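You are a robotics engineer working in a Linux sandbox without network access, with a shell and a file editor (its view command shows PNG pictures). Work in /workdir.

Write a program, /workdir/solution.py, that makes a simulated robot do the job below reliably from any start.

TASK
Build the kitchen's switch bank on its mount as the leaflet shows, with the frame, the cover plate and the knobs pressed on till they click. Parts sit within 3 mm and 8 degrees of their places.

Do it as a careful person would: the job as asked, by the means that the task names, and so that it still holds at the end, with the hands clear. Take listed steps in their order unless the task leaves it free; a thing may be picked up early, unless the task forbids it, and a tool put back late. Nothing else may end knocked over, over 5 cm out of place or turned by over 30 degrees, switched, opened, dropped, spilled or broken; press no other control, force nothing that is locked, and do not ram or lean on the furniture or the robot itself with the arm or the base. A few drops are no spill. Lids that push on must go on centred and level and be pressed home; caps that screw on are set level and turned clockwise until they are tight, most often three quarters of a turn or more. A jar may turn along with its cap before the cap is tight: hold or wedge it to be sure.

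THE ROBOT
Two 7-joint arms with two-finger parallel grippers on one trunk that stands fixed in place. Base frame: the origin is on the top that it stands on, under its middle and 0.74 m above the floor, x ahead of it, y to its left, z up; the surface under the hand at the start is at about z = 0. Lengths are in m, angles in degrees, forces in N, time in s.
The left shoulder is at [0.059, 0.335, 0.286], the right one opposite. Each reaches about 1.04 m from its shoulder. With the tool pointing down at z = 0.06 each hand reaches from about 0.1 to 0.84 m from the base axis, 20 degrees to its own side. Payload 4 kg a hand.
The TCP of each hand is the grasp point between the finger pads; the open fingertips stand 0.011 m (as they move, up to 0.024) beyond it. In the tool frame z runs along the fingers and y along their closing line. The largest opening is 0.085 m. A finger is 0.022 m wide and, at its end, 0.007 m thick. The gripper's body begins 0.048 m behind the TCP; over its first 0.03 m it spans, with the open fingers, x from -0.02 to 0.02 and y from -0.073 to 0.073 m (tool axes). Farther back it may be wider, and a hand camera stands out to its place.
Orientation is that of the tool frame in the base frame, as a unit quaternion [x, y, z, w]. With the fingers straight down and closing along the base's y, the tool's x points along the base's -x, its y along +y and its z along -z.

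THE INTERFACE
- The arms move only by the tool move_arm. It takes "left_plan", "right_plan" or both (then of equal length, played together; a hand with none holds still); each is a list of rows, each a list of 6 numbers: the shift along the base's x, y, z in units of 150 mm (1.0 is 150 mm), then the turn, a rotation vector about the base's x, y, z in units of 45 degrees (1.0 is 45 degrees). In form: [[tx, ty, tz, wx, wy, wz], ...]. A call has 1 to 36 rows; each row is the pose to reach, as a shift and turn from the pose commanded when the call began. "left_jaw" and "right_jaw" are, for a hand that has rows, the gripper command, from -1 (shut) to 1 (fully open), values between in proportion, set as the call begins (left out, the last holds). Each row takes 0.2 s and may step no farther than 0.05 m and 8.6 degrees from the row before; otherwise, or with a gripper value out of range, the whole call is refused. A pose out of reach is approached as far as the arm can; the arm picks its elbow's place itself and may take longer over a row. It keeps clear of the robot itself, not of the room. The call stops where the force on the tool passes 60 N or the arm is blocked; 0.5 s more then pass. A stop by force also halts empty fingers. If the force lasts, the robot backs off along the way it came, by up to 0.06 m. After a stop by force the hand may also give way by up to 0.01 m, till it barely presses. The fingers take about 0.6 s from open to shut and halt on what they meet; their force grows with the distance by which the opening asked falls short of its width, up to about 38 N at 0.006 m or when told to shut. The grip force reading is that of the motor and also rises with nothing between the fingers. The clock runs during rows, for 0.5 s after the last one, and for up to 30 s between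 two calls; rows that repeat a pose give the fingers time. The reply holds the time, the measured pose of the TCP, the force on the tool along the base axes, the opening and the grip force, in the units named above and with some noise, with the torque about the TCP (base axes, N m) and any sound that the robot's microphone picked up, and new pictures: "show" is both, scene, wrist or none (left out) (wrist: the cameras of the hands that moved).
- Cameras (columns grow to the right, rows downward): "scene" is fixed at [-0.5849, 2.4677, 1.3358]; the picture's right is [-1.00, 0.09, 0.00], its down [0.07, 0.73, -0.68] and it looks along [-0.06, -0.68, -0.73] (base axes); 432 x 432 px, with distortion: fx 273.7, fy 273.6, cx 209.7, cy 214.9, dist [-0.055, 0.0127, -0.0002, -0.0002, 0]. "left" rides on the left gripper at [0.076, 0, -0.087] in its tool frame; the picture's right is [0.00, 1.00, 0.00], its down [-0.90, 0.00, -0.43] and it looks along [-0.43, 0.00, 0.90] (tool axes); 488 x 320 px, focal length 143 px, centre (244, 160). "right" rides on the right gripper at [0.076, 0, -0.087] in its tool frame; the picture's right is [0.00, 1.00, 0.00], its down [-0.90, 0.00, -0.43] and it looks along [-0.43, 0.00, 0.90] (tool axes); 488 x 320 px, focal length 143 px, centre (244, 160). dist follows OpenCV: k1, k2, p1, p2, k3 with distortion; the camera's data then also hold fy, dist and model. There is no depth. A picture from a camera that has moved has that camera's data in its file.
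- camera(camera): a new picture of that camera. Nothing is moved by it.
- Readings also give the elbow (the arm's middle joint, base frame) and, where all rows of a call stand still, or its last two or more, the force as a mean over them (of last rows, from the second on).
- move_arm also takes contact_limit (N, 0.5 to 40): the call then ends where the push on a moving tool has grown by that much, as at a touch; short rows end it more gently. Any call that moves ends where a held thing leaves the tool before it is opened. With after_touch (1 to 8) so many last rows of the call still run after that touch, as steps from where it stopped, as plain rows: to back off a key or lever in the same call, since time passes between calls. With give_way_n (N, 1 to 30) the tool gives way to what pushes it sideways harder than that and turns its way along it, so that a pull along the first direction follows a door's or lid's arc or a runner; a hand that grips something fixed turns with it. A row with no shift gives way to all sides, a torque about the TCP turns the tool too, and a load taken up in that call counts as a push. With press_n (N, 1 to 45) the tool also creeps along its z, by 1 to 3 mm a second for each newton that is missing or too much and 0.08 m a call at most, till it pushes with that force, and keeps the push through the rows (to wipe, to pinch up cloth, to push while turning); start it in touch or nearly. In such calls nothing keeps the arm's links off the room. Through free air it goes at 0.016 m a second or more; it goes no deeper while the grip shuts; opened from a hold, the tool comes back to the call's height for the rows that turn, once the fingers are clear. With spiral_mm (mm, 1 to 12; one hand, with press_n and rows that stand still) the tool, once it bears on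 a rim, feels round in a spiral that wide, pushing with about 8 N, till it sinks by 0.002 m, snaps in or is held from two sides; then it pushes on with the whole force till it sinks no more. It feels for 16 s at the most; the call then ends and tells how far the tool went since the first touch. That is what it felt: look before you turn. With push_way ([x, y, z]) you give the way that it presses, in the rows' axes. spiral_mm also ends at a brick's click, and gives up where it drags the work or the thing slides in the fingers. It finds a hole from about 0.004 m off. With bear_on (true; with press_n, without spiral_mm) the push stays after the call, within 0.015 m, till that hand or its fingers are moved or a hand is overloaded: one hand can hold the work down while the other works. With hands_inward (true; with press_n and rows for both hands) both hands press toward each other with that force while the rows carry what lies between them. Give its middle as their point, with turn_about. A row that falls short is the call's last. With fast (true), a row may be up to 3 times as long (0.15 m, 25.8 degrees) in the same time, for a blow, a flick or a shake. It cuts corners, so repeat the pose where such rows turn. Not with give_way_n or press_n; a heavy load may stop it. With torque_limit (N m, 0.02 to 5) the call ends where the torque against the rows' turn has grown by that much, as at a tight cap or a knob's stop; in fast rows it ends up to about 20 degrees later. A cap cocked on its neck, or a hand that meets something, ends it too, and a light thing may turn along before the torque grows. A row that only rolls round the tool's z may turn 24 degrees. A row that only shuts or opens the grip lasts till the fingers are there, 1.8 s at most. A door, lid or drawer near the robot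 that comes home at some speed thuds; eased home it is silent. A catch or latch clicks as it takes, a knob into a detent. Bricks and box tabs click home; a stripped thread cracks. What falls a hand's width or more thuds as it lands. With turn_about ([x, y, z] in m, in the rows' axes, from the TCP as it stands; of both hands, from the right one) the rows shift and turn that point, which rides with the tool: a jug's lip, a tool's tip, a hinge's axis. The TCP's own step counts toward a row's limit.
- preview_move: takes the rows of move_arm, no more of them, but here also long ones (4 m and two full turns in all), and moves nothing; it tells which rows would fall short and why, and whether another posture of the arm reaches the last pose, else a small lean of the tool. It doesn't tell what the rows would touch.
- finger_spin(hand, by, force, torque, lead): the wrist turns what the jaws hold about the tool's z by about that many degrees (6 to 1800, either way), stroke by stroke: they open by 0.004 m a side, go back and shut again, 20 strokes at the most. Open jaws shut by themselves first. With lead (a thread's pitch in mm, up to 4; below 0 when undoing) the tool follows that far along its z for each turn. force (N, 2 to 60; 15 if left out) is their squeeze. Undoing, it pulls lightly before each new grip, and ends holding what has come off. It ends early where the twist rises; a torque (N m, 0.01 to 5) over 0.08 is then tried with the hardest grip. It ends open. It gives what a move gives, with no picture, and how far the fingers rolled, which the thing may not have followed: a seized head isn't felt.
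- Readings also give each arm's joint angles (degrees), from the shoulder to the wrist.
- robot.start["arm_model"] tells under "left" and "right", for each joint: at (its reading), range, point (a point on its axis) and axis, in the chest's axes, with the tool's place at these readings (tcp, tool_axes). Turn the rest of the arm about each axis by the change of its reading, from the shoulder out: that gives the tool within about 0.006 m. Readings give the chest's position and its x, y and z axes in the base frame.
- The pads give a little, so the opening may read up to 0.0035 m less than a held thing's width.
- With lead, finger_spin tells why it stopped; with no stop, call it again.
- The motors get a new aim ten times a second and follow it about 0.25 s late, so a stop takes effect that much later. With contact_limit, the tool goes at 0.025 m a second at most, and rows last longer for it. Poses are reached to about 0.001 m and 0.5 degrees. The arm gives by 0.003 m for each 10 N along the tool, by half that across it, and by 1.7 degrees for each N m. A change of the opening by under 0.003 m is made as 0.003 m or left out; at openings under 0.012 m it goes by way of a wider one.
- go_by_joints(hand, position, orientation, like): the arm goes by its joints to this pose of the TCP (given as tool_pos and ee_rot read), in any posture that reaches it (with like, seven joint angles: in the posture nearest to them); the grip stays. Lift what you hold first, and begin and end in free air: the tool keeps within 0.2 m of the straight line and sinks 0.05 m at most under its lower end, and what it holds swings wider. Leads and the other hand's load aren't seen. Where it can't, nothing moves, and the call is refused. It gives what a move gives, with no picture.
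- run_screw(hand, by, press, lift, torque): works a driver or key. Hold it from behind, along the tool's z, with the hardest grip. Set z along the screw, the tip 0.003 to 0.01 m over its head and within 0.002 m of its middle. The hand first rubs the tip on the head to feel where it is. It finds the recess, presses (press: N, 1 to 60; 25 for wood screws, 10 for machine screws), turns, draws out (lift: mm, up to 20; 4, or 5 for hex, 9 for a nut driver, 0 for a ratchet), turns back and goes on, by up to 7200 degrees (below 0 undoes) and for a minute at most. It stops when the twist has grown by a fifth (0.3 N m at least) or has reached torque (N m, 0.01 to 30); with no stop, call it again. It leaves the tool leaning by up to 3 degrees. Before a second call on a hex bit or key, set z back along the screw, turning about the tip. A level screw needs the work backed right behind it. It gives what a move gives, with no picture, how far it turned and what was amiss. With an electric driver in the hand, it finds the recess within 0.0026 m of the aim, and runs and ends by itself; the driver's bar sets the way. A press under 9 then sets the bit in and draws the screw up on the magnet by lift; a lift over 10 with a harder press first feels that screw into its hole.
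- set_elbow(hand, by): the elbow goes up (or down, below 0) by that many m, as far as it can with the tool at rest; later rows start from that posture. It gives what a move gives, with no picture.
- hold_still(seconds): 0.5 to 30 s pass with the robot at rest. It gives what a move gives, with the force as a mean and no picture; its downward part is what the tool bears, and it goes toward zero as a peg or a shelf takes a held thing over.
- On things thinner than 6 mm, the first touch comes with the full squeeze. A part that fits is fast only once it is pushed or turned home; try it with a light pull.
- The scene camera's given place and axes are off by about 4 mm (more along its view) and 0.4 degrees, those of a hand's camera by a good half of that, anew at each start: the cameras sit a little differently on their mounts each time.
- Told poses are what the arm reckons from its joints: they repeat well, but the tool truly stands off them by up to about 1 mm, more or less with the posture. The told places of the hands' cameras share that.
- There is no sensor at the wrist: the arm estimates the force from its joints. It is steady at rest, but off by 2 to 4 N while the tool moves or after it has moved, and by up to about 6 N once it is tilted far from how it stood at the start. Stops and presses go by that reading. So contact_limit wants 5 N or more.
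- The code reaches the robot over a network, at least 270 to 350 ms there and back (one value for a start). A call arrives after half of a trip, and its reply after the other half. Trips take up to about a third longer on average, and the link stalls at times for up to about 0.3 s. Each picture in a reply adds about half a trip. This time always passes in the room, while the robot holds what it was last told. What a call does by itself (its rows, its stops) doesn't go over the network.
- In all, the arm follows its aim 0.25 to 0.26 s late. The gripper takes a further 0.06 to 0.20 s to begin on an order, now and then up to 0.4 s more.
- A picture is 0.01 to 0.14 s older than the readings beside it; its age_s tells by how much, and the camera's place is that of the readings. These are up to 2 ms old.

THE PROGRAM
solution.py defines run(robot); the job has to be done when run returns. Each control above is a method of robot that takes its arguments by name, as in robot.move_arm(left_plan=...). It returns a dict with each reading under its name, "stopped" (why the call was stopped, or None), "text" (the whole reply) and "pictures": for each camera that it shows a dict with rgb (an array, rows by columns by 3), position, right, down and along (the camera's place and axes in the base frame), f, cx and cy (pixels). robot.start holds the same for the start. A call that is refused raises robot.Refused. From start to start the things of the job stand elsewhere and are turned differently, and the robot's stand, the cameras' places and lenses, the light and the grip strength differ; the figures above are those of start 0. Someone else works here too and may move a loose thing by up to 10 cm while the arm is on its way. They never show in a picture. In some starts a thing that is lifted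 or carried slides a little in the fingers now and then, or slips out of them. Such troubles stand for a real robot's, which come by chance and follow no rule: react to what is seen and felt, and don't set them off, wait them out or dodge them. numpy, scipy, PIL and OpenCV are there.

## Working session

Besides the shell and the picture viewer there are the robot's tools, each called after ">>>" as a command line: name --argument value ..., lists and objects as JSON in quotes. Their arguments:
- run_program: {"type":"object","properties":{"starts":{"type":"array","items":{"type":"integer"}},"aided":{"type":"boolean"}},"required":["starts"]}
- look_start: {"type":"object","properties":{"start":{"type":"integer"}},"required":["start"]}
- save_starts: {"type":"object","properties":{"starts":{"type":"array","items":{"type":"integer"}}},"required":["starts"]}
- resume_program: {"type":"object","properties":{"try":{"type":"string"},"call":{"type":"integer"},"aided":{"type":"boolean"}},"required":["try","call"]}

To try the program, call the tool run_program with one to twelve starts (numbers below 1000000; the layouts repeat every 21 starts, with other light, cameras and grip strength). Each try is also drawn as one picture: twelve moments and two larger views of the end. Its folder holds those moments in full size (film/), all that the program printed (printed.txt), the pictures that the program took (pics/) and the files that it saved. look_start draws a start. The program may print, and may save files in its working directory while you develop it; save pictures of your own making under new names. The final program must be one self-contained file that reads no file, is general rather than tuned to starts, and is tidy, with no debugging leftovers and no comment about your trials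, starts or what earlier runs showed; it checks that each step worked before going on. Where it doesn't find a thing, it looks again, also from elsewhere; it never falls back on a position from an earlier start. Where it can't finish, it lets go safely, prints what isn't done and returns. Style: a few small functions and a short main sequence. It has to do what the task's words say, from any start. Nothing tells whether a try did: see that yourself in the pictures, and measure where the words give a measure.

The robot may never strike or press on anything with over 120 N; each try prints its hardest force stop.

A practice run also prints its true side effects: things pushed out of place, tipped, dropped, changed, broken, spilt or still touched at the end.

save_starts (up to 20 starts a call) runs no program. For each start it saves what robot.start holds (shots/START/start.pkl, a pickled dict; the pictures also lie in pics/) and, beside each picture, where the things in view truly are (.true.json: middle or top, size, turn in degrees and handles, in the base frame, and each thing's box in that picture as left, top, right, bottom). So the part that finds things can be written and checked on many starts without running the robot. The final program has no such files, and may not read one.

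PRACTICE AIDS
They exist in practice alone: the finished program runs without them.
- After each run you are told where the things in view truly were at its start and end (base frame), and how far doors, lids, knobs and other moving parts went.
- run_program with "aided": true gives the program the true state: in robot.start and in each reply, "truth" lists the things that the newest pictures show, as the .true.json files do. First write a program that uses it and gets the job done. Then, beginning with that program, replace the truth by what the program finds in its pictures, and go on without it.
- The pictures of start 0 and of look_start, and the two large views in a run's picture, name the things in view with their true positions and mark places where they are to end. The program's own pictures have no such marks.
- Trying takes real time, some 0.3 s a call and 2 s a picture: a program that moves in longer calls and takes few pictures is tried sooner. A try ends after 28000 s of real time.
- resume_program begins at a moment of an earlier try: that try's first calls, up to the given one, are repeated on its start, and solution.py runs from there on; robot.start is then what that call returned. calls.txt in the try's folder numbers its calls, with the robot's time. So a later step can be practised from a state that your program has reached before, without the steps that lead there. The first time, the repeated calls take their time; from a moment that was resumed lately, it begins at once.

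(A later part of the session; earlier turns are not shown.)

```bash
cd /workdir && cat src/3_vision.py src/4_find.py
```

```text
# ---------------------------------------------------------------- seeing

def tint(rgb):
    """Green over red and green over blue, as logarithms."""
    return np.log((rgb[..., 1:2] + 4) / (rgb[..., ::2] + 4))


class View:
    """The hand camera's newest picture, with the pose of the hand and what has changed since an earlier view from there."""

    def __init__(self, hand, earlier):
        picture = hand.reply["pictures"]["left"]
        self.rgb = cv2.GaussianBlur(picture["rgb"].astype(np.float32), (0, 0), 0.6)
        self.told = rigid(picture["position"], Rot.from_matrix(np.c_[picture["right"], picture["down"], picture["along"]]))
        self.tint = tint(cv2.GaussianBlur(self.rgb, (0, 0), 0.6))
        self.f, self.centre = picture["f"], np.array([picture["cx"], picture["cy"]]) - 0.5
        self.tool, self.joints = hand.at, hand.joints
        self.hand = [box.put(hand.at) for box in hand_boxes(hand.opening)[:11]]
        self.correct(hand.camera_error)
        self.changed = self.differences(earlier) if earlier else None

    def correct(self, camera_error):
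        self.camera = self.told @ twist(camera_error)
        self.eye = self.camera[:3, 3]

    def project(self, points):
        local = (points - self.eye) @ self.camera[:3, :3]
        return self.centre + self.f * local[..., :2] / np.maximum(local[..., 2:], 1e-3)

    def on_level(self, pixels, z):
        rays = np.c_[(pixels - self.centre) / self.f, np.ones(len(pixels))] @ self.camera[:3, :3].T
        return self.eye + rays * (z - self.eye[2]) / np.minimum(rays[:, 2:], -0.05)

    def sample(self, pixels, image=None):
        grid = pixels.reshape(len(pixels), -1, 2).astype(np.float32)
        values = cv2.remap(self.rgb if image is None else image, grid, None, cv2.INTER_LINEAR, borderMode=cv2.BORDER_REPLICATE)
        return values.reshape(pixels.shape[:-1] + values.shape[2:])

    def sees(self, points, blockers=()):
        seen = (np.abs(self.project(points) - self.centre) < self.centre - 3).all(-1)
        for boxes, margin in ((self.hand, 0.0012), (blockers, -0.0002)):
            for box in boxes:
                seen[seen] = ~box.hides(points[seen], self.eye, margin)
        return seen

    def differences(self, earlier):
        pixels = np.indices(self.rgb.shape[:2])[::-1].reshape(2, -1).T
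        then = earlier.sample(earlier.project(self.on_level(pixels, 0.03)).reshape(*self.rgb.shape[:2], 2))
        ratio = cv2.GaussianBlur(np.log((self.rgb + 15) / (then + 15)), (0, 0), 0.8)
        changed = np.float32(norm(ratio - np.median(ratio, (0, 1)), axis=2) > 0.15)
        return cv2.morphologyEx(changed, cv2.MORPH_CLOSE, np.ones((3, 3), np.uint8))

    def outline(self, things, blockers=()):
        """The samples of the things' edges that this picture shows: points and directions."""
        shown = []
        for thing in things:
            edges = thing.shape.edges
            to_eye = moved(inv(thing.at), self.eye[None]) - edges[:, :3]
            one, two = (to_eye * edges[:, 6:9]).sum(1) > 0, (to_eye * edges[:, 9:12]).sum(1) > 0
            edges = edges[np.where(edges[:, 12] > 0, one != two, one | two)]
            shown.append(np.c_[moved(thing.at, edges[:, :3]), edges[:, 3:6] @ thing.at[:3, :3].T])
        shown = np.vstack(shown)
        return shown[self.sees(shown[:, :3], [*boxes_of(things), *blockers])]

    def across(self, edges, shift=np.eye(4)):
        """The pixels of these samples, and the directions along and across their edges."""
        pixels = self.project(moved(shift, edges[:, :3]))
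        along = self.project(moved(shift, edges[:, :3] + MM * edges[:, 3:])) - pixels
        along /= norm(along, axis=-1, keepdims=True) + 1e-9
        return pixels, along, along[..., ::-1] * (-1, 1)

    def contrast(self, edges, shifts):
        """For each shift, how many of the samples then lie on an edge of the picture that runs their way."""
        pixels, along, normal = self.across(edges, shifts)
        light = self.sample(pixels).mean(-1) + 25
        step, drift = (norm(self.sample(pixels + 0.7 * way) - self.sample(pixels - 0.7 * way), axis=-1) / light for way in (normal, along))
        return ((step - drift) / (step + drift + 0.12)).sum(1)

    def snap(self, edges, reach):
        """Find the picture's edge within reach pixels of each sample: samples, found pixels, normals and weights."""
        if not len(edges):
            return np.zeros((0, 3)), np.zeros((0, 2)), np.zeros((0, 2)), np.zeros(0)
        pixels, along, normal = self.across(edges)
        steps = np.arange(-reach - 1, reach + 1.01, 0.25)
        line = pixels[:, None] + steps[:, None] * normal[:, None]
        profile = sum(self.sample(line + side * along[:, None]) for side in (-0.8, 0, 0.8)) / 3
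        slope, steps = norm(profile[:, 6:] - profile[:, :-6], axis=2), steps[4:-4]
        before, here, after = slope[:, :-2], slope[:, 1:-1], slope[:, 2:]
        merit = np.sqrt(here) * np.exp(-(steps / reach) ** 2) * ((here >= before) & (here > after))
        pick = np.arange(len(edges)), merit.argmax(1)
        shift = steps[pick[1]] + 0.125 * (before - after)[pick] / np.minimum((before + after - 2 * here)[pick], -1e-6)
        weight = (merit[pick] > 0) * np.clip((here[pick] - 3) / 12, 0, 1)
        return edges[:, :3], pixels + np.clip(shift, -reach, reach)[:, None] * normal, normal, weight


def misfit(view, shift, snapped):
    points, found, normal, _ = snapped
    return ((view.project(moved(shift, points)) - found) * normal).sum(-1)


ON_TABLE = (10, 10, 0.1, 0.05, 0.05, 15)


def fit(views, things, freedom=ON_TABLE, blockers=(), pivot=None, reaches=(4, 3, 2, 1.5, 1.5)):
    """Lay the edges of things on those of the pictures; freedom is how far they may be off, in mm and degrees of the pivot's axes.

    Gives the shift that takes them there, and the share of the edges in view that were found.
    """
    pivot = things[0].at if pivot is None else pivot
    sigma = np.r_[np.multiply(freedom[:3], MM), np.radians(freedom[3:])]

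    def shift(six):
        return pivot @ twist(six) @ inv(pivot)

    six = np.zeros(6)
    for reach in reaches:
        back, now = inv(shift(six)), [thing.put(shift(six)) for thing in things]
        snaps = [view.snap(view.outline(now, blockers), reach) for view in views]
        strength = np.concatenate([snapped[3] for snapped in snaps])
        if len(strength) < 12:
            return np.eye(4), 0.0
        for _ in range(3):
            trials = np.array([shift(six + nudge) @ back for nudge in np.eye(7, 6, -1) * 1e-5])
            errors = np.hstack([misfit(view, trials, snapped) for view, snapped in zip(views, snaps)])
            slope = (errors[1:] - errors[0]) / 1e-5
            weighted = slope * strength / (1 + (errors[0] / (0.3 * reach)) ** 2)
            six -= np.linalg.solve(weighted @ slope.T + np.diag(sigma ** -2), weighted @ errors[0] + six / sigma ** 2)
    return shift(six), float(np.mean(strength * np.exp(-(errors[0] / 0.8) ** 2)))


def refit(views, thing, freedom=ON_TABLE, blockers=(), **options):
    shift, share = fit(views, [thing], freedom, blockers, **options)
    return thing.put(shift), share


def search(views, thing, spans, blockers=(), pivot=None):
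    """Try every shift of a grid; spans gives its values in mm and degrees for each of the pivot's axes. Gives the thing and its score."""
    pivot = thing.at if pivot is None else pivot
    six = np.array(list(product(*spans)), float)
    shifts = pivot @ rigid(six[:, :3] * MM, Rot.from_rotvec(six[:, 3:], degrees=True)) @ inv(pivot)
    total, count = np.zeros(len(shifts)), 5
    for view in views:
        edges, weight = view.outline([thing], blockers), min(1, (0.3 / apart(view.camera, thing.at)) ** 3)
        if len(edges):
            total, count = total + weight * view.contrast(edges, shifts), count + weight * len(edges)
    return thing.put(shifts[total.argmax()]), total.max() / count


def span(reach, step):
    return np.arange(-(reach // step), reach // step + 1) * step


def blobs(mask, least):
    count, labels, stats, _ = cv2.connectedComponentsWithStats(mask.astype(np.uint8))
    return [np.argwhere(labels == i) for i in range(1, count) if stats[i, cv2.CC_STAT_AREA] >= least]


def bounds(points):
    """Middle, width, length and yaw of the least oblong round the points, with its length along its own y."""
    middle, (a, b), yaw = cv2.minAreaRect(np.float32(points[:, :2]))
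    return np.array(middle), min(a, b), max(a, b), yaw if a < b else yaw + 90


def find_mount(views):
    """The mount, by the blue strip at its end."""
    best, best_share = None, 0.4
    for view in views:
        red, green, blue = np.moveaxis(view.rgb, 2, 0)
        for blob in blobs((blue > 1.5 * red + 8) & (blue > 1.25 * green + 5), 30):
            middle, wide, long, yaw = bounds(view.on_level(blob[:, ::-1], 0.04))
            if 0.085 < long < 0.125 and wide < 0.03 and norm(middle) < 1 and (best is None or abs(norm(middle - best[:2, 3]) - 0.139) > 0.02):
                for side in (90, -90):
                    guess = Thing("mount", pose((*middle, 0), yaw + side) @ pose((0, -0.139, 0)))
                    mount, share = refit(views, guess, (10, 10, 4, 1, 1, 10), reaches=(6, 5, 4, 3, 2, 2))
                    if share > best_share:
                        best, best_share = mount.at, share
    return best


def calibrate(views, mount):
    """Solve for the camera's true seat on the hand and for the mount, from views with the hand turned different ways."""
    sigma = np.r_[[3 * MM] * 3, [0.007] * 3, 1, 1, 0.3 * MM, 1] / 8
    values = np.r_[np.zeros(6), mount[:2, 3], 0, yaw_of(mount)]
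    prior = values.copy()

    def apply(x):
        for view in views:
            view.correct(x[:6])
        return pose(x[6:9], x[9])

    def errors(x):
        shift = apply(x) @ inv(at)
        return np.concatenate([misfit(view, shift, snapped) * snapped[3] for view, snapped in zip(views, snaps)])

    for reach in (6, 4, 3, 2, 1.5):
        at = apply(values)
        snaps = [view.snap(view.outline([Thing("mount", at)], ROBOT_BOXES), reach) for view in views]
        values = least_squares(lambda x: np.r_[np.arcsinh(errors(x) * 4 / reach) * reach / 4, (x - prior) / sigma / 8], values,
                               x_scale="jac", max_nfev=8).x
    return values[:6], apply(values)



# ---------------------------------------------------------------- finding the loose things

CELL = 2 * MM
FAMILIES = {  # looks; heights and yaws of the search in the chart; further turns and reach (mm, degrees) in the pictures; least merit
    "leaflet": ([("leaflet", "upright")], [0.006], span(12, 2), [0], (4, 40), 2, 1.2),
    "cover": ([("cover", "upright"), ("cover", "head down")], [0.018, 0.005], span(90, 3), [0, 180], (4, 4), 2, 1.6),
    "frame": ([("frame", "upright")], [0.005], span(90, 3), [0], (4, 4), 2, 1.3),
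    "module": ([("white", "upright"), ("dimmer", "upright")], [0.028], range(0, 180, 30), [0, 45, 90, 135], (4, 4), 20, 1.3),
    "knob": ([("knob", "upright")], [0.011], [0], [0], (4, 4), 0, 1.25)}


def family_of(thing):
    return "module" if thing.kind in MODULES else thing.kind


def grid(low, high, z):
    return np.stack(np.meshgrid(np.arange(low[0], high[0], CELL), np.arange(low[1], high[1], CELL), z, indexing="ij"), -1)[:, :, 0]


def depth_in(boxes, points):
    return np.min([box.distance(points) for box in boxes], 0)


def lump(cloud):
    """A stand-in for the part that a cloud of points belongs to."""
    middle, _, long, yaw = bounds(cloud)
    kind, at = "lump", pose(cloud.mean(0))
    if long > 0.15:
        (x, y, z), middle = np.polyfit(moved(inv(pose((*middle, 0), yaw)), cloud)[:, 1], cloud, 1)
        kind, at = "long lump", pose(middle, np.degrees(np.arctan2(-x, y)), roll=np.degrees(np.arctan(z)))
    return Thing(kind, raised(at, max(np.percentile(moved(inv(at), cloud)[:, 2], 5) - 0.01, -at[2, 3])))


def distinct(rated):
    """Pairs of merit and thing, the best first, without the worse ones at the same place."""
    kept = []
    for merit, thing in sorted(rated, key=lambda pair: -pair[0]):
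        if all(apart(thing.footing, other.footing) > 0.018 for _, other in kept):
            kept.append((merit, thing))
    return kept


def table_tint(views, mount):
    points = grid(mount[:2, 3] - (0.2, 0.3), mount[:2, 3] + (0.2, 0.3), 0)[::5, ::5].reshape(-1, 3)
    seen = [view.sample(view.project(points), view.tint)[view.sees(points, Thing("mount", mount).boxes + ROBOT_BOXES)] for view in views]
    return np.median(np.vstack(seen), 0)


class Chart:
    """What is left of the space over the bench when every ray that meets the green top is carved away."""

    def __init__(self, views, mount):
        self.views, self.green = views, table_tint(views, mount)
        self.floor = grid(mount[:2, 3] - (0.34, 0.46), mount[:2, 3] + (0.42, 0.42), 0)
        self.bare = []
        for view in views:
            off = self.green - view.tint
            bare = np.clip(1 - np.maximum(off @ (0.55, 0.83) / 0.16, np.abs(off @ (0.83, -0.55)) / 0.2 - 0.8), 0, 1)
            pixels = np.argwhere(bare > 0)
            bare[tuple(pixels[~view.sees(view.on_level(pixels[:, ::-1], 0), ROBOT_BOXES)].T)] = 0
            self.bare.append(bare.astype(np.float32))

    def solid(self, z, step=1):
        points = self.floor[::step, ::step] + (0, 0, z)
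        free = [view.sample(view.project(points), bare) * np.clip((0.75 - norm(points - view.eye, axis=2)) / 0.3, 0, 1)
                for view, bare in zip(self.views, self.bare)]
        return np.float32(np.clip(1.25 - 1.5 * np.max(free, 0), 0, 1))

    def guesses(self, thing, z, yaws, taken, count):
        """The places on the table where the thing, turned by one of the yaws, best fills the slice at height z."""
        solid, size = self.solid(z), round(np.abs(thing.shape.edges[:, :3]).max() / CELL + 12) * CELL
        patch, scores = grid((-size, -size), (size + MM, size + MM), z), []
        for yaw in yaws:
            depth = depth_in(thing.put(pose(yaw=yaw)).boxes, patch)
            inside, round_it = depth < -0.4 * MM, (depth > 2 * MM) & (depth < 8 * MM)
            scores.append(cv2.filter2D(solid, -1, np.float32(2 * inside / inside.sum() - round_it / round_it.sum())) - 1)
        score, best_yaw = np.max(scores, 0), np.argmax(scores, 0)
        score[depth_in(taken, self.floor + (0, 0, 4 * MM)) < 6 * MM] = 0
        for _ in range(count):
            cell = np.unravel_index(score.argmax(), score.shape)
            if score[cell] > 0.1:
                yield thing.put(pose(self.floor[cell], yaws[best_yaw[cell]])), score[cell]
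            score[norm(self.floor - self.floor[cell], axis=2) < 0.02] = 0

    def find(self, family, taken, count):
        """The count best things of a family, by how well they fill the chart and fit the pictures' edges."""
        looks, heights, yaws, flips, reach, turn, least = FAMILIES[family]
        guesses = (guess for z in heights for guess in self.guesses(resting(*looks[0]), z, yaws, taken, count + 5))
        rated = []
        while sum(merit > least + 0.5 for merit, _ in distinct(rated)) < count and (pair := next(guesses, None)):
            guess, fill = pair
            tries = [locate(self.views, resting(*look).put(guess.at @ pose(yaw=flip)), taken, reach, turn) for look in looks for flip in flips]
            thing, score = max(tries, key=lambda found: found[1])
            rated.append((fill + 2 * score + self.silhouette(thing), thing))
            SC(family, thing, fill, score, tries)
        D(family, np.array([m for m, _ in distinct(rated)]))
        return [thing for merit, thing in distinct(rated)[:count] if merit > least]

    def lumps(self, known, handled):
        """Clouds of points that rest on something, are not carved away, and have changed in most views or lie in the handled boxes."""
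        views = [view for view in self.views if view.changed is not None]
        if not views:
            return []
        heights = np.arange(3 * MM, 0.095, 2 * CELL)
        points = np.array([self.floor[::2, ::2] + (0, 0, z) for z in heights])
        changed = np.array([[view.sample(view.project(level), view.changed) for level in points] for view in views])
        solid = np.array([self.solid(z, 2) > 0.5 for z in heights])
        new = solid & (changed.sum(0) > 1.5)
        weights = np.array([view.sees(points[new], known) / norm(points[new] - view.eye, axis=1) ** 3 for view in views])
        new[new] = ((weights * changed[:, new]).sum(0) > 0.8 * weights.sum(0)) & (np.count_nonzero(weights, 0) > 1)
        new[solid] |= depth_in(handled + [TABLE], points[solid]) < 0
        new[new] = depth_in(known, points[new]) > 2 * MM
        labels, count = ndimage.label(ndimage.binary_opening(new, np.ones((2, 2, 2))))
        clouds = sorted((points[labels == i + 1] for i in range(count)), key=len, reverse=True)
        D('clouds', [(len(c), *np.round(c.mean(0) * 1e3).astype(int).tolist()) for c in clouds[:8]])
        return [cloud for cloud in clouds if len(cloud) > 25 and depth_in(known + [TABLE], cloud).min() < 0.017][:4]

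    def silhouette(self, thing):
        """How well the thing covers what is not bare table, with bare table round it."""
        total, weights = 0, 1e-6
        for view, bare in zip(self.views, self.bare):
            inside, weight = np.zeros(bare.shape, np.uint8), apart(view.camera, thing.at) ** -2
            for box in thing.boxes:
                cv2.fillConvexPoly(inside, cv2.convexHull(np.int32(view.project(box.corners) * 8)), 1, shift=3)
            if inside.sum() > 20 and view.sees(thing.corners).mean() > 0.7:
                round_it = cv2.dilate(inside, np.ones((7, 7), np.uint8)) > inside
                total, weights = total + weight * (bare[round_it].mean() / 2 - bare[inside > 0].mean()), weights + weight
        return total / weights

    def recognise(self, spot, kinds, blockers):
        """The small part of one of these kinds that rests on the table at this spot, whichever way up, or None."""
        ways = [(kind, rest, yaw) for kind, rest, yaw in product(kinds, RESTS, range(0, 360, 45))
                if (kind in MODULES and (yaw < 180 or rest != "upright")) or (rest, yaw) == ("upright", 0) or (rest == "flat" and yaw < 180)]
        tries = [locate(self.views, resting(kind, rest).put(pose((*spot[:2], 0), yaw)), blockers, (6, 6), 20) for kind, rest, yaw in ways]
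        merits = [score + self.silhouette(thing) for thing, score in tries]
        thing = tries[np.argmax(merits)][0]
        D('ways', ' '.join('%s/%s %.2f' % (*key, max(s for (t, _), s in zip(tries, merits) if (t.kind, t.rest) == key)) for key in dict.fromkeys(way[:2] for way in ways)))
        if thing.kind == "knob":
            other = resting("knob", "flat" if thing.upset else "head down").put(thing.footing @ pose(yaw=180))
            D('plain', plainness(thing, self.views, blockers), plainness(other, self.views, blockers))
            thing = max(thing, other, key=lambda knob: plainness(knob, self.views, blockers))
        return thing if max(merits) > 0.35 else None

    def named(self, module, blockers):
        """Tell the switches apart by the colour of the rocker."""
        if module.kind != "white" or module.upset:
            return module
        top = moved(module.at, np.array(list(product((-3, 0, 3), (-5, 0, 5), [38]))) * MM)
        seen = [view.sample(view.project(top), view.tint)[view.sees(top, blockers)] for view in self.views if apart(view.camera, module.at) < 0.45]
        reddish, bluish = self.green - np.median(np.vstack([*seen, self.green]), 0)
        module.kind = "orange" if bluish < -0.2 else "red" if reddish > 0.26 else "white"
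        return module

    def clutter(self, known):
        """All that is neither bare table nor within the blur round the known boxes."""
        taken = (self.solid(4 * MM) > 0.6) & (depth_in(known, self.floor + (0, 0, 4 * MM)) > 0.03)
        taken = cv2.morphologyEx(np.uint8(taken), cv2.MORPH_OPEN, np.ones((3, 3), np.uint8))
        return Clutter(pose(self.floor.mean((0, 1))), np.r_[np.array(taken.shape) * CELL / 2, 0.085],
                       room=cv2.distanceTransform(1 - taken, cv2.DIST_L2, 5) * CELL)


@dataclass
class Clutter(Box):
    """Things of unknown shape, taken to be as high as the box; room tells how far each cell is from them."""
    room: np.ndarray = None

    def distance(self, points):
        cells = ((self.local(points) + self.half)[..., :2] / CELL).astype(int).clip(0, np.array(self.room.shape) - 1)
        return np.maximum(self.room[cells[..., 0], cells[..., 1]], super().distance(points))


def locate(views, thing, blockers, reach, turn):
    """Search near a thing that rests on the table, then fit it. Gives the thing and its score."""
    views = [view for view in views if apart(view.camera, thing.at) < 0.6]
    step = 1 if thing.kind in ("frame", "cover", "leaflet") else 5
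    turns = span(0 if thing.kind == "knob" and thing.rest != "flat" else turn, step)
    thing, _ = search(views, thing, [span(reach[0], 1.3), span(reach[1], 1.3), [0], [0], [0], turns], blockers, thing.footing)
    thing, _ = refit(views, thing, (2, 2, 0.01, 0.01, 0.01, step if len(turns) > 1 else 0.01), blockers, pivot=thing.footing, reaches=(2, 1.5, 1.5))
    return search(views, thing, [[0]] * 6, blockers)


def plainness(knob, views, blockers):
    """How bright the middle of a knob's top is against the rest of it; the hole of its underside would be dark."""
    spots = moved(knob.at, np.c_[np.vstack([(0, 0), ring(7)]), np.full(25, 13.5)] * MM)
    lights = [view.sample(view.project(spots)).mean(1) + 10 for view in views
              if (view.eye - spots[0]) @ knob.at[:3, 2] > 0.3 * norm(view.eye - spots[0]) and view.sees(spots, blockers).mean() > 0.8]
    return np.median([light[0] / np.median(light[1:]) for light in lights] or [0.75])
```

```bash
cd /workdir && cat src/5_grasp.py src/6_bench.py
```

```text
# ---------------------------------------------------------------- choosing a grasp

HOVER = 0.055
PLAY = 14 * MM
LEANS = range(-18, 61, 6)
SYMMETRY = {"cover": [0], "knob": range(0, 360, 15)}


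@dataclass(eq=False)
class Grasp:
    """The tool's pose in the thing's frame, the thing's width there, whether the pads hold it square, and their play as they come down."""
    tool: np.ndarray
    width: float
    cost: float
    square: bool = True
    play: float = PLAY

    @property
    def opening(self):
        return self.width + self.play

    def put(self, at):
        return replace(self, tool=at @ self.tool)


def pad(width, lean, lowest):
    """A leaning tool with its pads' lowest corner at a height in mm, and the points of a pad."""
    points = np.array(list(product(np.linspace(-11, 11, 23), [0], np.linspace(-37, 0, 38)))) * MM + (0, 0, fingertip(width * MM))
    tool = tool_pose((0, 0, 0), 0, lean)
    tool = raised(tool, lowest * MM - moved(tool, points)[:, 2].min())
    return tool, moved(tool, points) / MM


def pinch(yaw, width, lowest, band, leans=LEANS, aside=(0,), cost=0.0, square=True):
    """Grasps with the pads' touch on a band of the thing's height centred, or aside; sizes in mm."""
    grasps = []
    for lean in leans:
        tool, points = pad(width, lean, lowest)
        middle = points[(points[:, 2] > band[0]) & (points[:, 2] < band[1]), 0].mean()
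        grasps += [Grasp(pose(yaw=yaw) @ pose(((x - middle) * MM, 0, 0)) @ tool, width * MM, cost + ((lean - 15) / 15) ** 2 + abs(x), square)
                   for x in aside]
    return grasps


@lru_cache
def firm_grasps(kind):
    """Grasps that are good for fitting a part."""
    if kind == "frame":
        return pinch(0, 55, 1.5, (0, 8), range(0, 25, 6)) + pinch(90, 48, 1.5, (0, 8), cost=6)
    if kind == "cover":
        return pinch(90, 57, 4, (0, 21)) + pinch(-90, 57, 4, (0, 21))
    if kind == "knob":
        return pinch(0, 21, 2.5, (0, 14), aside=(-4, 0, 4))
    return pinch(0, 32, 18, (23, 31), aside=(-4, 0, 4)) + pinch(90, 24, 18, (23, 31), aside=(-4, 0, 4), cost=2)


@lru_cache
def loose_grasps(kind, rest):
    """Grasps that are good enough to take a part out of a tight spot."""
    thing, grasps = resting(kind, rest), []
    if kind in LUMPS:
        yaws, width, play, aside = ([90], 52, 32 * MM, span(60, 30)) if thing.long else (range(0, 180, 15), 36, 20 * MM, [0])
        grasps = [replace(grasp, play=play, cost=grasp.cost / 6 + 2 * lowest) for yaw, lowest in product(yaws, np.arange(2.5, 27, 3))
                  for grasp in pinch(yaw, width, lowest, (0, lowest + 10), aside=aside, square=False)]
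    elif thing.long:
        grasps = [replace(grasp, square=not thing.upset) for grasp in firm_grasps(kind)]
    else:
        lowests, band = ((18, 22), (23, 31)) if kind in MODULES and not thing.upset else ((2.5, 6), (0, 14))
        for yaw, lowest in product(range(0, 360 if thing.upset else 15 if kind == "knob" else 180, 15), lowests):
            width = np.ptp(thing.put(pose(yaw=-yaw)).corners[:, 1]) / MM + (kind == "knob")
            grasps += pinch(yaw, width, lowest, band, aside=(-5, 0, 5), square=False, cost=3 * (yaw % 90 > 0) + (lowest - lowests[0]) / 2)
    return [grasp.put(inv(thing.at)) for grasp in grasps]


@lru_cache
def turning_grasps(kind):
    """Grasps from a slant, which clear the table both where the part stands on one end and where it lies on its side."""
    sides = [(0, 21, 21)] if kind == "knob" else [(0, 32, 24), (90, 24, 32)]
    grasps = []
    for (yaw, width, thick), lean, rest in product(sides, (-42, -30, -18, 48, 60, 72), ("upright", "head down")):
        tool, points = pad(width, lean, 14 if kind in MODULES and rest == "upright" else 2.5)
        x = 3 - thick / 2 - points[:, 0].min() if lean > 0 else thick / 2 - 3 - points[:, 0].max()
        grasps.append(Grasp(inv(resting(kind, rest).at) @ pose(yaw=yaw) @ pose((x * MM, 0, 0)) @ tool, width * MM, 0, False))
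    return grasps


def pushes(thing):
    """Ways of setting the shut fingertips on a part's top."""
    top = resting(thing.kind, thing.rest).corners[:, 2].max() / MM
    return [replace(grasp, cost=grasp.cost + abs(y), play=0).put(inv(thing.at) @ thing.footing @ pose(yaw=yaw) @ pose((0, y * MM, 0)))
            for yaw in range(0, 360, 15) for grasp in pinch(0, 0, top, (top - 1, top + 0.5)) for y in (-5, 0, 5)]


@dataclass(eq=False)
class Stand:
    """Where the tool takes or leaves a thing, the shift from there to where it hovers, and the arm's posture as it hovers."""
    thing: Thing
    tool: np.ndarray
    lift: np.ndarray
    joints: np.ndarray
    cost: float


def stands(thing, grasp, obstacles, near, slants=(0, 0.06), turns=None):
    """The ways of coming down on a thing with this grasp, the best first; a slant comes in from the wrist's side."""
    found = []
    for turn in turns or SYMMETRY.get(thing.kind, (0, 180)):
        tool = thing.at @ pose(yaw=turn) @ grasp.tool
        if tool[2, 2] > -0.2 or abs(tool[2, 1]) > 0.3 or not in_reach(tool):
            continue
        snug = gaps([tool], hand_points(round(grasp.width / MM)), obstacles).min() + 2 * MM
        for slant in slants if snug > 0.5 * MM else ():
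            lift = pose(yaw=yaw_of(tool))[:3, :3] @ (-slant, 0, HOVER)
            path = [pose(lift * share) @ tool for share in np.linspace(0, 1, 7)]
            gap = min(snug, gaps(path, hand_points(round(grasp.opening / MM)), obstacles).min())
            joints, cost = posture_for(path[-1], near, 1 / 150) if gap > 0.5 * MM and all(map(in_reach, path)) else (None, 0)
            if joints is not None:
                cost += posture_for(raised(tool, -8 * MM), joints, 1 / 30)[1] + max(0, 6 - gap / MM) ** 2 / 3 + 3 * bool(slant)
                found.append(Stand(thing, tool, pose(lift), joints, cost))
                if gap > min(snug, 6 * MM) - MM:
                    break
    return sorted((stand for stand in found if stand.cost < np.inf), key=lambda stand: stand.cost)


def swings(thing, obstacles, near):
    """Ways of turning a long part end over end in its place, the best first: grasp, stand, and the tool's further poses.

    The hand lifts one end till the part hangs past the upright, stands the other end on the table and lowers the part round that.
    """
    wide, long, high = np.ptp(resting(thing.kind, "upright").corners, axis=0)
    between_pads, found = pose((long / 2 - 0.022, 0, high / 2)), []
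    for yaw, lean in product((90, -90), (54, 42)):
        grasp, = pinch(0, wide / MM, 1.5, (0, high / MM), [lean], [between_pads[0, 3] / MM], square=False)
        place, tools = thing.footing @ pose(yaw=yaw), []
        for angle in (15, 35, 55, 75, 95, 115, 130, 145, 160, 177):
            far_end = (long * (min(angle / 115, 1) - 0.5), 0, high / 2 * abs(np.cos(np.radians(angle))) + 0.01 * (angle < 115))
            part = place @ pose(far_end, pitch=-angle) @ pose((long / 2, 0, -high / 2))
            tools.append(part @ between_pads @ pose(pitch=(160 - lean) * max(0, angle - 115) / 62) @ inv(between_pads) @ grasp.tool)
        grasp = grasp.put(inv(thing.at) @ place)
        for stand in stands(thing, grasp, obstacles, near, [0], [0]):
            chain = list(accumulate(tools, lambda last, tool: posture_for(tool, last[0], 1 / 10) if last[1] < np.inf else last,
                                    initial=(stand.joints, stand.cost)))
            D('swing', yaw, lean, np.array([cost for _, cost in chain]), gaps(tools, hand_points(round(wide / MM)), obstacles).min(1) * 1e3)
            if max(cost for _, cost in chain[1:]) < 25 and gaps(tools, hand_points(round(wide / MM)), obstacles).min() > 2 * MM:
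                found.append((sum(cost for _, cost in chain), grasp, stand, tools))
    return [way[1:] for way in sorted(found, key=lambda way: way[0])]


@dataclass(eq=False)
class Carry:
    """How a thing gets from where it is to another place."""
    grasp: Grasp
    take: Stand
    leave: Stand
    cost: float


def choose(bench, things, places, grasps):
    """The best way of carrying one of the things to one of the places, or None."""
    best, round_places = None, bench.obstacles(things[0] if len(things) == 1 else None)
    for grasp, place in product(sorted(grasps, key=lambda grasp: grasp.cost), places):
        if best and grasp.cost + 4 > best.cost:
            break
        for leave, thing in product(stands(place, replace(grasp, play=PLAY), round_places, bench.hand.joints, [0])[:1], things):
            for take in stands(thing, grasp, bench.obstacles(thing), leave.joints):
                cost = grasp.cost + take.cost + leave.cost + bench.bad_luck(take) + bench.bad_luck(leave)
                if best is None or cost < best.cost:
                    best = Carry(grasp, take, leave, cost)
    return best


# ---------------------------------------------------------------- the bench

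CAMERA = np.array([0.076, 0, -0.087])
UNKNOWN_ROOM = [block(3000, 3000, -100, 110), block(330, 2000, -200, 0, x=165).put(pose((0.43, 0.3, 0), pitch=-54))]
STRAY_PARTS = block(3000, 3000, -100, 40)
FIRST_LOOKS = [(0.28, 0.5), (0.28, 0.25), (0.25, 0.7), (0.3, 0.05)]
WIDE_LOOKS = [(-0.11, 0.2, -45), (0.05, 0.24, -90), (0.2, 0.22, 0), (0.17, 0, 0), (0.2, -0.22, 0), (0.05, -0.22, 90), (-0.11, -0.2, 60)]
CLOSE_LOOKS = [(0.02, -0.12), (0.1, 0), (0.02, 0.12)]


def leaflet_plan(mount):
    """The parts in their places, in the order of the leaflet's steps; the slots count from the mount's blue end."""
    slots = (3.5 - np.arange(8)) * PITCH
    modules = ["dimmer"] * 4 + ["white"] * 2 + ["red", "orange"]
    return [thing.put(mount) for thing in (
        Thing("frame", pose((0, 0, 0.04))),
        *(Thing(kind, pose((0, y, 0.0255), 90)) for kind, y in zip(modules, slots)),
        Thing("cover", pose((0, 0, 0.04))),
        *(Thing("knob", pose((0, y, 0.062))) for y in slots[:4]))]


class Bench:
    """What is known of the bench: what is built, what is still to be fitted, the loose parts and what else is in the way."""

    def __init__(self, hand):
        self.hand = hand
        self.built, self.todo, self.loose = [], [], []
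        self.tried, self.handled, self.frame_rest = [], [], "upright"
        self.fixed, self.foreign = UNKNOWN_ROOM, None
        self.wide_views, self.close_views = [], []
        self.mount = self.floor = None

    def blockers(self, but=None):
        return ROBOT_BOXES + boxes_of(self.built + [thing for thing in self.loose if thing is not but])

    def obstacles(self, but=None):
        return self.fixed + self.blockers(but)

    def bad_luck(self, stand):
        """The extra cost of a grasp that is like those tried in vain."""
        return 10 * sum(apart(stand.tool, tool) < 0.015 and turn_of(inv(tool) @ stand.tool).magnitude() < 0.3 for tool in self.tried)

    def tries_at(self, thing):
        return sum(apart(thing.at, tool) < 0.06 for tool in self.tried)

    def go(self, target, joints=None):
        self.hand.travel(target, self.obstacles() + [STRAY_PARTS], joints)

    def look_from(self, eye, facing, tilt=10):
        """A view from about this place, as a list that is empty where the arm can't get there."""
        away = np.r_[(eye - SHOULDER)[:2], 0]
        eye = eye + away * max(0, 0.13 / norm(away) - 1)
        options = []
        for turn, lean in product(range(-120, 121, 15), (5, 15, 25, 35, 45)):
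            tool = tool_pose(eye, facing + turn, lean) @ pose(-CAMERA)
            joints, cost = posture_for(tool, self.hand.joints)
            if joints is not None and gaps([tool], self.hand.points(), self.obstacles() + [STRAY_PARTS]).min() > 0.015:
                options.append((cost + (turn / 35) ** 2 + ((lean - tilt) / 12) ** 2, tool))
        for _, tool in sorted(options, key=lambda option: option[0])[:4]:
            with suppress(Trouble):
                self.go(tool)
                return [self.hand.look()]
        return []

    def look_wide(self, shift=(0, 0)):
        return [view for x, y, facing in WIDE_LOOKS for view in self.look_from(np.r_[self.mount[:2, 3] + (x, y) + shift, 0.28], facing)]

    def look_near(self, spot):
        return [view for angle in (0, 120, 240) for view in self.look_from(moved(pose(spot, angle), np.array([[0.08, 0, 0.195]]))[0], angle, 35)]

    def look_again(self, earlier_views):
        self.hand.grip(0.085)
        views = []
        for earlier in earlier_views:
            with suppress(Trouble):
                self.go(earlier.tool, earlier.joints)
                views.append(self.hand.look(earlier))
        return views

    def first_survey(self):
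        views = []
        for x, y in FIRST_LOOKS:
            if self.mount is None:
                views += self.look_from(np.array([x, y, 0.36]), 0)
                self.mount = find_mount(views)
        if self.mount is None:
            raise Trouble("the mount was not found")
        self.wide_views = self.look_wide()
        self.close_views = [view for xy in CLOSE_LOOKS for view in self.look_from(np.r_[self.mount[:2, 3] + xy, 0.26], 0, 25)]
        views += self.wide_views + self.close_views
        self.hand.camera_error, self.mount = calibrate(views, self.mount)
        D('cal', self.hand.camera_error * 1e3, six(self.mount))
        self.built, self.todo = [Thing("mount", self.mount)], leaflet_plan(self.mount)
        self.take_stock(views)

    def take_stock(self, views):
        """Find the leaflet and the parts still to be fitted: the large ones, what has changed, the upright ones, then any others.

        Tells whether all of them stand upright on the table.
        """
        chart, found = Chart(views, self.mount), []

        def taken():
            return boxes_of(self.built + found) + ROBOT_BOXES

        def missing(family):
            return sum(family_of(goal) == family for goal in self.todo) - sum(family_of(thing) == family for thing in found)

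        leaflet = chart.find("leaflet", taken(), 1)
        found += leaflet
        found += chart.find("cover", taken(), missing("cover"))
        found += [replace(frame, rest=self.frame_rest) for frame in chart.find("frame", taken(), missing("frame"))]
        clouds = [cloud for cloud in chart.lumps(taken(), boxes_of(self.handled)) if not lump(cloud).long or any(map(missing, LONG_PARTS))]
        self.loose += map(lump, clouds)
        for cloud in clouds:
            D('lump', len(cloud), cloud.mean(0) * 1e3, cloud.min(0) * 1e3, cloud.max(0) * 1e3)
            small = not lump(cloud).long and cloud[:, 2].min() < 0.017
            found.append(small and self.examine(cloud.mean(0), views, taken()) or lump(cloud))
        for family in ("module", "knob"):
            found += chart.find(family, taken(), missing(family))
        for family, like in (("module", resting("white", "flat")), ("knob", resting("knob", "upright"))):
            for guess, _ in chart.guesses(like, 0.011, range(0, 180, 45), taken() + [self.foreign], 2) if self.foreign else ():
                found += filter(None, [missing(family) > 0 and self.examine(guess.footing[:3, 3], views, taken())])
        complete = all(missing(family) <= 0 for family in FAMILIES)
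        self.loose = [chart.named(thing, boxes_of(self.built + leaflet) + ROBOT_BOXES) for thing in found[len(leaflet):]
                      if thing.kind not in LUMPS or not complete]
        D('found', ' '.join('%s%s(%.0f,%.0f,%.0f)' % (t.kind, '/' + t.rest if t.upset else '', *t.footing[:2, 3] * 1e3, yaw_of(t.footing)) for t in found))
        self.floor = chart.floor
        clutter = chart.clutter(taken() + [block(0, 0, 0, 10, radius=130)])
        self.fixed, self.foreign = [TABLE, clutter] + (boxes_of(leaflet) or UNKNOWN_ROOM[1:]), clutter if complete else self.foreign
        return complete and not any(thing.upset for thing in self.loose)

    def examine(self, spot, views, blockers):
        """Make out from close by which small part lies on the table at this spot, or None."""
        D('examine', spot * 1e3)
        kinds = {"white" if goal.kind in ("red", "orange") else goal.kind for goal in self.todo} & {"white", "dimmer", "knob"}
        views = self.look_near(spot * (1, 1, 0)) + sorted(views, key=lambda view: norm(view.eye - spot))[:3]
        return Chart(views, self.mount).recognise(spot, sorted(kinds), blockers)

    def free_places(self, thing, rest):
        """Up to six spots with room for this thing, near it and within easy reach; for each, the ways it could rest there."""
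        step, yaws, spine = (6, range(0, 180, 15), span(110, 36)) if thing.long else (12, [0], np.zeros(1))
        spots = np.vstack([rigid(self.floor[::step, ::step].reshape(-1, 3), turn_of(pose(yaw=yaw))) for yaw in yaws])
        obstacles = [box for box in self.obstacles(thing if thing.long else None) if box is not TABLE]
        room = depth_in(obstacles, moved(spots, (np.outer(spine, (0, 1, 0)) + (0, 0, 4)) * MM)).min(1)
        cost = (norm(spots[:, :3, 3] - thing.at[:3, 3], axis=1) + 2 * np.abs(norm(spots[:, :2, 3] - SHOULDER[:2], axis=1) - 0.33)
                - 5 * room.clip(0, 0.07))
        chosen = []
        for spot in spots[np.argsort(cost)][room[np.argsort(cost)] > 0.04]:
            if all(apart(spot, other) > 0.06 for other in chosen):
                chosen.append(spot)
        return [[resting(thing.kind, rest).put(spot @ pose(yaw=yaw)) for yaw in range(0, 360, 180 if thing.long else 45)] for spot in chosen[:6]]
```

```bash
cd /workdir && cat dev.py exp_long2.py exp_drop2.py strip.py; cat calls.py st.py sheet.py | head -80
```

```text
_run = run
def run(robot):
    import pickle, time, traceback, sys
    log = [('start', {}, robot.start)]
    class Spy:
        start = robot.start
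        Refused = robot.Refused
        def __getattr__(s, name):
            def call(**kw):
                try:
                    r = getattr(robot, name)(**kw)
                except robot.Refused as e:
                    log.append((name, kw, {'refused': str(e)})); D('REFUSED', name, e); raise
                log.append((name, kw, r)); _N[0] += 1
                return r
            return call
    t0 = time.time()
    try:
        _run(Spy())
    finally:
        pickle.dump(log, open('log.pkl', 'wb'))
        D('real time', round(time.time() - t0))
        open('dev.txt', 'w').write('\n'.join(_L) + '\n')
_L = []; _N = [0]
def D(*a):
    with np.printoptions(precision=2, suppress=True, linewidth=200):
        _L.append('[%d] ' % _N[0] + ' '.join(str(round(x, 4)) if isinstance(x, float) else str(x) for x in a))
SPIRAL = {}
def OFF(goal): return np.eye(4)
_KIND={'dimmer module':'dimmer','white switch':'white','red switch':'red','orange indicator':'orange','grid frame':'frame','cover plate':'cover','dimmer knob':'knob'}
def six(T): return np.r_[T[:3,3]*1e3, turn_of(T).as_rotvec(degrees=True)]
def say(hand, what, tool=None):
    r=hand.reply
    D(what, 'tcp', np.array(r['left_tool_pos'])*1e3, 'F', r['left_ft_force'], 'w', r['left_grip_width'], '' if tool is None else 'off %s' % np.round((hand.at[:3,3]-tool[:3,3])*1e3,1), (r['stopped'] or '')[:160].replace('stopped in row','row').replace('the force on the tool changed by as much as','F'), r.get('heard',''))
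def truth(hand, thing):
    return [(u['centre'],u['yaw'],u['tilt']) for u in hand.reply.get('truth',[]) if u['name'] in _KIND and norm(np.array(u['centre'][:2])-thing.footing[:2,3])<.013] or ''
def HOOK(bench, carry): pass
def SC(*a): pass

def HOOK(bench, carry):
    """practice only: drop the long part on purpose, take the pictures and stop"""
    hand = bench.hand; goal = bench.todo[0]
    if _dropped: return
    if goal.kind != DROP_KIND or carry.leave.thing.at[2, 3] < 0.03: return
    dice = np.random.default_rng(int(abs(bench.loose[0].at[1, 3]) * 1e5) + 5)
    a, b = hand.at, carry.leave.lift @ carry.leave.tool
    goalq = posture_for(b, hand.joints)[0]
    route = next(hand.routes(goalq, bench.obstacles() + [STRAY_PARTS]))
    line = np.vstack([joint_line(p, q) for p, q in zip([hand.joints] + route, route)])
    dist = norm(forward(line)[:, :2, 3] - b[:2, 3], axis=1)
    want = dice.choice([0.0, 0.02, 0.04, 0.055, 0.07, 0.09])
    q = line[np.abs(dist - want).argmin()]
    bench.go(forward(q)[0], q)
    hand.move(pose(np.r_[dice.normal(0, 0.008, 2), 0.005]) @ hand.at, step=0.01, opening=0.085)
    hand.load = None
    hand.move(raised(hand.at, 0.04))
    D('DROP', goal.kind, want, six(hand.at)[:3])
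    _dropped.append(1)
    raise Trouble('dropped for practice')
_dropped = []
ATTEMPTS = 9
_fit_part = fit_part
def fit_part(bench, goal):
    _fit_part(bench, goal)
    if goal.kind == DROP_KIND: D('END', 'fitted'); print('fitted', goal.kind); raise SystemExit
_run0 = _run
def _run(robot):
    with suppress(SystemExit): _run0(robot)
DROP_KIND = 'frame'

_dice = []
def HOOK(bench, carry):
    """practice only: drop some parts on purpose"""
    hand = bench.hand
    if not _dice: _dice.append(np.random.default_rng(int(abs(bench.loose[0].at[1, 3]) * 1e5) + SEED)); _dice.append(set())
    dice, done = _dice
    goal = bench.todo[0]
    if carry.leave.thing.at[2, 3] < 0.03 or goal in done or goal.kind not in DROP_KINDS: return
    done.add(goal)
    if dice.random() > (0.4 if goal.kind in MODULES else 0.7): return
    a, b = hand.at, carry.leave.lift @ carry.leave.tool
    share = dice.choice([0.0, 0.0, 0.2, 0.8, 1.0])
    if share > 0.5: bench.go(pose(np.r_[(a - b)[:2, 3] * (1 - share) + dice.normal(0, 0.01, 2), 0.005]) @ b)
    elif share: bench.go(pose(np.r_[(b - a)[:2, 3] * share, 0.06 * share]) @ a)
    tip = Rot.from_rotvec(np.r_[dice.normal(0, 14, 2), 0] * (0.15 if goal.kind in ('frame', 'cover') else 1), degrees=True)
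    hand.move(rigid(hand.at[:3, 3] + (0, 0, 0.004), tip * turn_of(hand.at)))
    hand.move(pose(np.r_[dice.normal(0, 0.01, 2), 0.005]) @ hand.at, step=0.01, opening=carry.grasp.opening + 0.01)
    hand.load = None
    hand.move(raised(hand.at, 0.04))
    D('DROP', goal.kind, share, six(hand.at)[:3])
    raise Trouble('dropped for practice')
SEED = 0
DROP_KINDS = MODULES + ('knob',)
"""build the clean solution.py from src/*.py"""
import glob,re,ast,py_compile
text=''.join(open(f).read() for f in sorted(glob.glob('src/*.py')))
out=[l for l in text.split('\n') if not re.match(r'\s*(D|say|SC|HOOK)\(',l)]
text='\n'.join(out)
# unused 'share' results
for a,b in []: assert a in text; text=text.replace(a,b)
text=re.sub(r'\n{4,}','\n\n\n',text)
open('solution.py','w').write(text); py_compile.compile('solution.py',doraise=True)
for w in ('D(','say(','truth','six(inv','HOOK','SC('):
    for l in text.split('\n'):
        if re.search(r'(?<![A-Za-z_])'+re.escape(w),l): print('LEFT',l[:150])
print(len(text.split('\n')),'lines')
import sys
from lib import *
run=sys.argv[1]; a,b=int(sys.argv[2]),int(sys.argv[3])
log=[e for e in getlog(run) if 'refused' not in e[2]]
for i in range(a,min(b+1,len(log))):
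    n,kw,r=log[i]
    k={x:y for x,y in kw.items() if x not in('left_plan','orientation','like','hand','position')}
    print(i,n[:6],k,'t%.0f'%r['clock'],np.array(r['left_tool_pos'])*1e3,'w%.1f'%(r['left_grip_width']*1e3),'gf',r['left_grip_force'],'F',r['left_ft_force'],(r['stopped'] or '')[:200],r.get('heard') or '')
import re,glob,sys,collections,numpy as np
H=collections.defaultdict(list);P=collections.defaultdict(list)
for pre in sys.argv[1:]:
  for f in sorted(glob.glob(f'runs/{pre}*/dev.txt')):
    kind=None
    for l in open(f):
        w=l.split()
        if len(w)<3: continue
        if w[1]=='==': kind=w[2]
        m=re.search(r'\] \w+ \[(.*?)\] ([-\d.e]+)(?: ([-\d.e]+))?',l)
        if w[1]=='held0': H[kind].append((float(m[2]),f[5:-8],w[0]))
        if w[1]=='placed':
            v=np.array(m[1].split(),float); P[kind].append((float(m[2]),np.hypot(*v[:2]).round(1),v[2],f[5:-8],w[0]))
for k,v in H.items(): v.sort(); print('held0',k,len(v),v[:3],'med',v[len(v)//2][0])
for k,v in P.items():
    v.sort(); print('placed',k,len(v),'score',[(x[0],x[3],x[4]) for x in v[:2]],'med',v[len(v)//2][0],'xy max',sorted(float(x[1]) for x in v)[-3:],'z',sorted(float(x[2]) for x in v)[:3],sorted(float(x[2]) for x in v)[-3:])
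import sys,glob,cv2,numpy as np,re
run,a,b=sys.argv[1],int(sys.argv[2]),int(sys.argv[3]); step=int(sys.argv[4]) if len(sys.argv)>4 else 1
fs=sorted((int(re.search(r'(\d+)_left',f)[1]),f) for f in glob.glob(f'runs/{run}/pics/*_left.png'))
fs=[x for x in fs if a<=x[0]<=b][::step][:30]
cols=5 if len(fs)>12 else 3
W,H=(305,200) if cols==5 else (488,320)
M=np.zeros(((len(fs)+cols-1)//cols*H,cols*W,3),np.uint8)
for k,(n,f) in enumerate(fs):
    im=cv2.resize(cv2.imread(f),(W,H),interpolation=cv2.INTER_AREA); cv2.putText(im,str(n),(3,14),0,.5,(0,255,255),1)
    r,c=divmod(k,cols); M[r*H:r*H+H,c*W:c*W+W]=im
cv2.imwrite('v/a.png',M)
```

```bash
cd /workdir && grep -nE "==|press|insert|spiral|held|ref |TROUBLE|DROP|found" runs/020_start1/dev.txt | cut -c1-230 | head -70
```

```text
7:[27] found leaflet(471,326,1) cover(411,289,-174) frame(306,394,-1) red(389,553,96) white(289,587,98) dimmer(327,636,-1) dimmer(227,609,129) dimmer(164,586,56) orange(89,529,133) dimmer(353,697,83) white(138,443,-17) knob(84,230
8:[27] == frame upright [305.56 394.43  -0.     0.    -0.    -1.04] width 0.055 lean 18.0 cost 4.8942
12:[33] held0 [ 0.64  0.23 -0.14 -0.01 -0.    0.09] 0.6998
13:[38] DROP frame 0.02 [218.8 393.5 160.1]
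14:[38] TROUBLE dropped for practice
23:[62] found leaflet(470,332,1) cover(411,289,-174) long lump/upright(223,397,1) red(389,553,96) white(289,587,98) dimmer(327,636,-1) dimmer(164,586,56) dimmer(228,609,129) orange(89,529,133) dimmer(353,697,83) white(138,443,-17)
25:[62] == long lump upright [223.18 396.51  32.95  -0.21  -0.     0.57] width 0.052 lean 24.2059 cost 3.7024
28:[70] TROUBLE it slipped out of the fingers
39:[102] found leaflet(471,326,1) cover(411,289,-174) long lump/upright(232,395,-0) red(389,553,96) white(289,587,98) dimmer(327,636,-1) dimmer(164,586,56) dimmer(228,609,129) orange(89,529,133) dimmer(353,697,83) knob(84,230,0) k
41:[102] == long lump upright [232.46 394.65  32.92  -0.16   0.    -0.32] width 0.052 lean 42.1629 cost 3.8009
60:[163] found leaflet(471,326,1) cover(411,289,-174) frame(323,418,0) lump/upright(340,437,0) lump/upright(318,526,0) white(289,587,98) red(389,553,96) dimmer(327,636,-1) dimmer(228,609,129) dimmer(164,586,56) orange(89,529,133) 
61:[163] == frame upright [322.56 417.66  -0.    -0.    -0.     0.24] width 0.048 lean 30.0003 cost 3.6581
65:[172] held0 [ 0.33  0.11 -0.21  0.03 -0.01  0.04] 0.7483
66:[176] held [ 0.2  -0.16 -0.76 -0.14 -0.01  0.02] 0.7209
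67:[176] ref [-0.61 -0.94 -0.08  0.03 -0.01  0.11] 0.7534 [([0.206, 0.391, 0.099], -90.0, 0)]
68:[178] held [ 0.18  0.19 -0.82  0.05 -0.01  0.04] 0.8314
69:[178] ref [-0.54 -0.01 -0.18  0.02 -0.   -0.04] 0.9119 [([0.205, 0.39, 0.063], -90.0, 0)]
70:[180] insert tcp [204.5 394.2  67.1] F [1.4, 1.6, 2.0] w 0.0481 off [-0.4  0.   0.6]  
71:[181] press tcp [204.7 394.1  63.8] F [3.1, 2.0, 27.2] w 0.0481 off [-0.2 -0.1 -2.7]  
72:[182] press tcp [204.7 394.1  63.8] F [3.6, 2.1, 34.1] w 0.0481 off [-0.2 -0.1 -2.7]  
74:[187] TROUBLE it did not go onto its seat
82:[228] found leaflet(470,325,1) cover(411,289,-174) frame/head down(323,418,0) white(289,587,99) red(389,553,96) dimmer(327,636,-1) dimmer(228,609,130) dimmer(165,586,55) orange(89,529,133) dimmer(353,698,83) white(138,443,-18) 
85:[228] == frame head down [323.03 418.11  -0.01   0.    -0.     0.25] width 0.048 lean 42.0016 cost 6.1503
106:[272] found leaflet(471,326,1) cover(411,289,-174) frame(324,415,0) red(389,553,96) white(289,587,98) dimmer(327,636,-1) dimmer(165,586,56) dimmer(228,609,129) orange(89,529,133) dimmer(353,697,83) white(138,443,-17) knob(84,2
107:[272] == frame upright [324.25 415.04  -0.     0.    -0.     0.31] width 0.055 lean 17.9999 cost 3.6037
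111:[280] held0 [ 0.45  0.26 -0.44  0.01 -0.    0.05] 0.6599
112:[284] held [ 0.33  0.06 -0.45 -0.03 -0.36  0.03] 0.7032
113:[284] ref [ 0.09 -0.04  0.1   0.    0.   -0.06] 0.7608 [([0.206, 0.391, 0.099], 90.0, 180)]
114:[286] held [ 0.19 -0.2   0.01 -0.04 -0.38  0.01] 0.7534
115:[286] ref [-0.36 -0.21 -0.02  0.03 -0.   -0.03] 0.7852 [([0.205, 0.39, 0.063], 90.0, 180)]
116:[288] insert tcp [206.4 390.4  64.5] F [0.5, -0.7, 1.1] w 0.0553 off [-0.7  0.   0.1]  
117:[289] press tcp [206.6 390.4  63.5] F [0.2, 2.0, 29.0] w 0.0553 off [-0.5  0.  -0.9]  
118:[290] press tcp [206.7 390.3  63.1] F [2.7, 0.7, 33.8] w 0.0553 off [-0.4 -0.1 -1.3]  
120:[295] TROUBLE it did not go onto its seat
128:[321] found leaflet(471,326,1) cover(411,289,-174) frame/head down(324,416,0) red(389,553,96) white(289,587,99) dimmer(327,636,-1) dimmer(228,610,128) dimmer(164,586,55) orange(89,529,133) dimmer(353,697,83) white(138,443,-16)
131:[321] == frame head down [324.46 415.76  -0.     0.    -0.     0.06] width 0.048 lean 54.0012 cost 6.4265
152:[366] found leaflet(471,326,1) cover(411,289,-174) frame(326,414,0) red(389,553,95) white(289,587,99) dimmer(327,636,-1) dimmer(228,609,129) dimmer(165,586,55) orange(89,529,133) dimmer(353,697,83) white(138,443,-18) knob(84,2
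153:[366] == frame upright [325.75 413.55  -0.     0.     0.     0.12] width 0.048 lean 47.9987 cost 9.7694
157:[374] held0 [ 0.28  0.05 -0.36  0.04 -0.01 -0.01] 0.7032
158:[378] held [-0.   -0.28 -1.45 -0.31 -0.   -0.02] 0.7684
159:[378] ref [-0.85  0.42 -0.1   0.01 -0.    0.09] 0.7667 [([0.206, 0.39, 0.099], -90.0, 0)]
160:[380] held [-0.25 -0.48 -0.93 -0.32  0.01 -0.04] 0.8377
161:[380] ref [-0.87  0.43 -0.17  0.02 -0.   -0.04] 0.8782 [([0.205, 0.391, 0.064], -90.0, 0)]
162:[382] insert tcp [204.7 398.8  65.7] F [0.9, -0.8, 2.1] w 0.0481 off [-0.3 -0.7  0.5]  
163:[383] press tcp [204.9 398.5  62.3] F [3.6, 1.7, 30.0] w 0.0481 off [-0.1 -1.  -2.9]  snap
```

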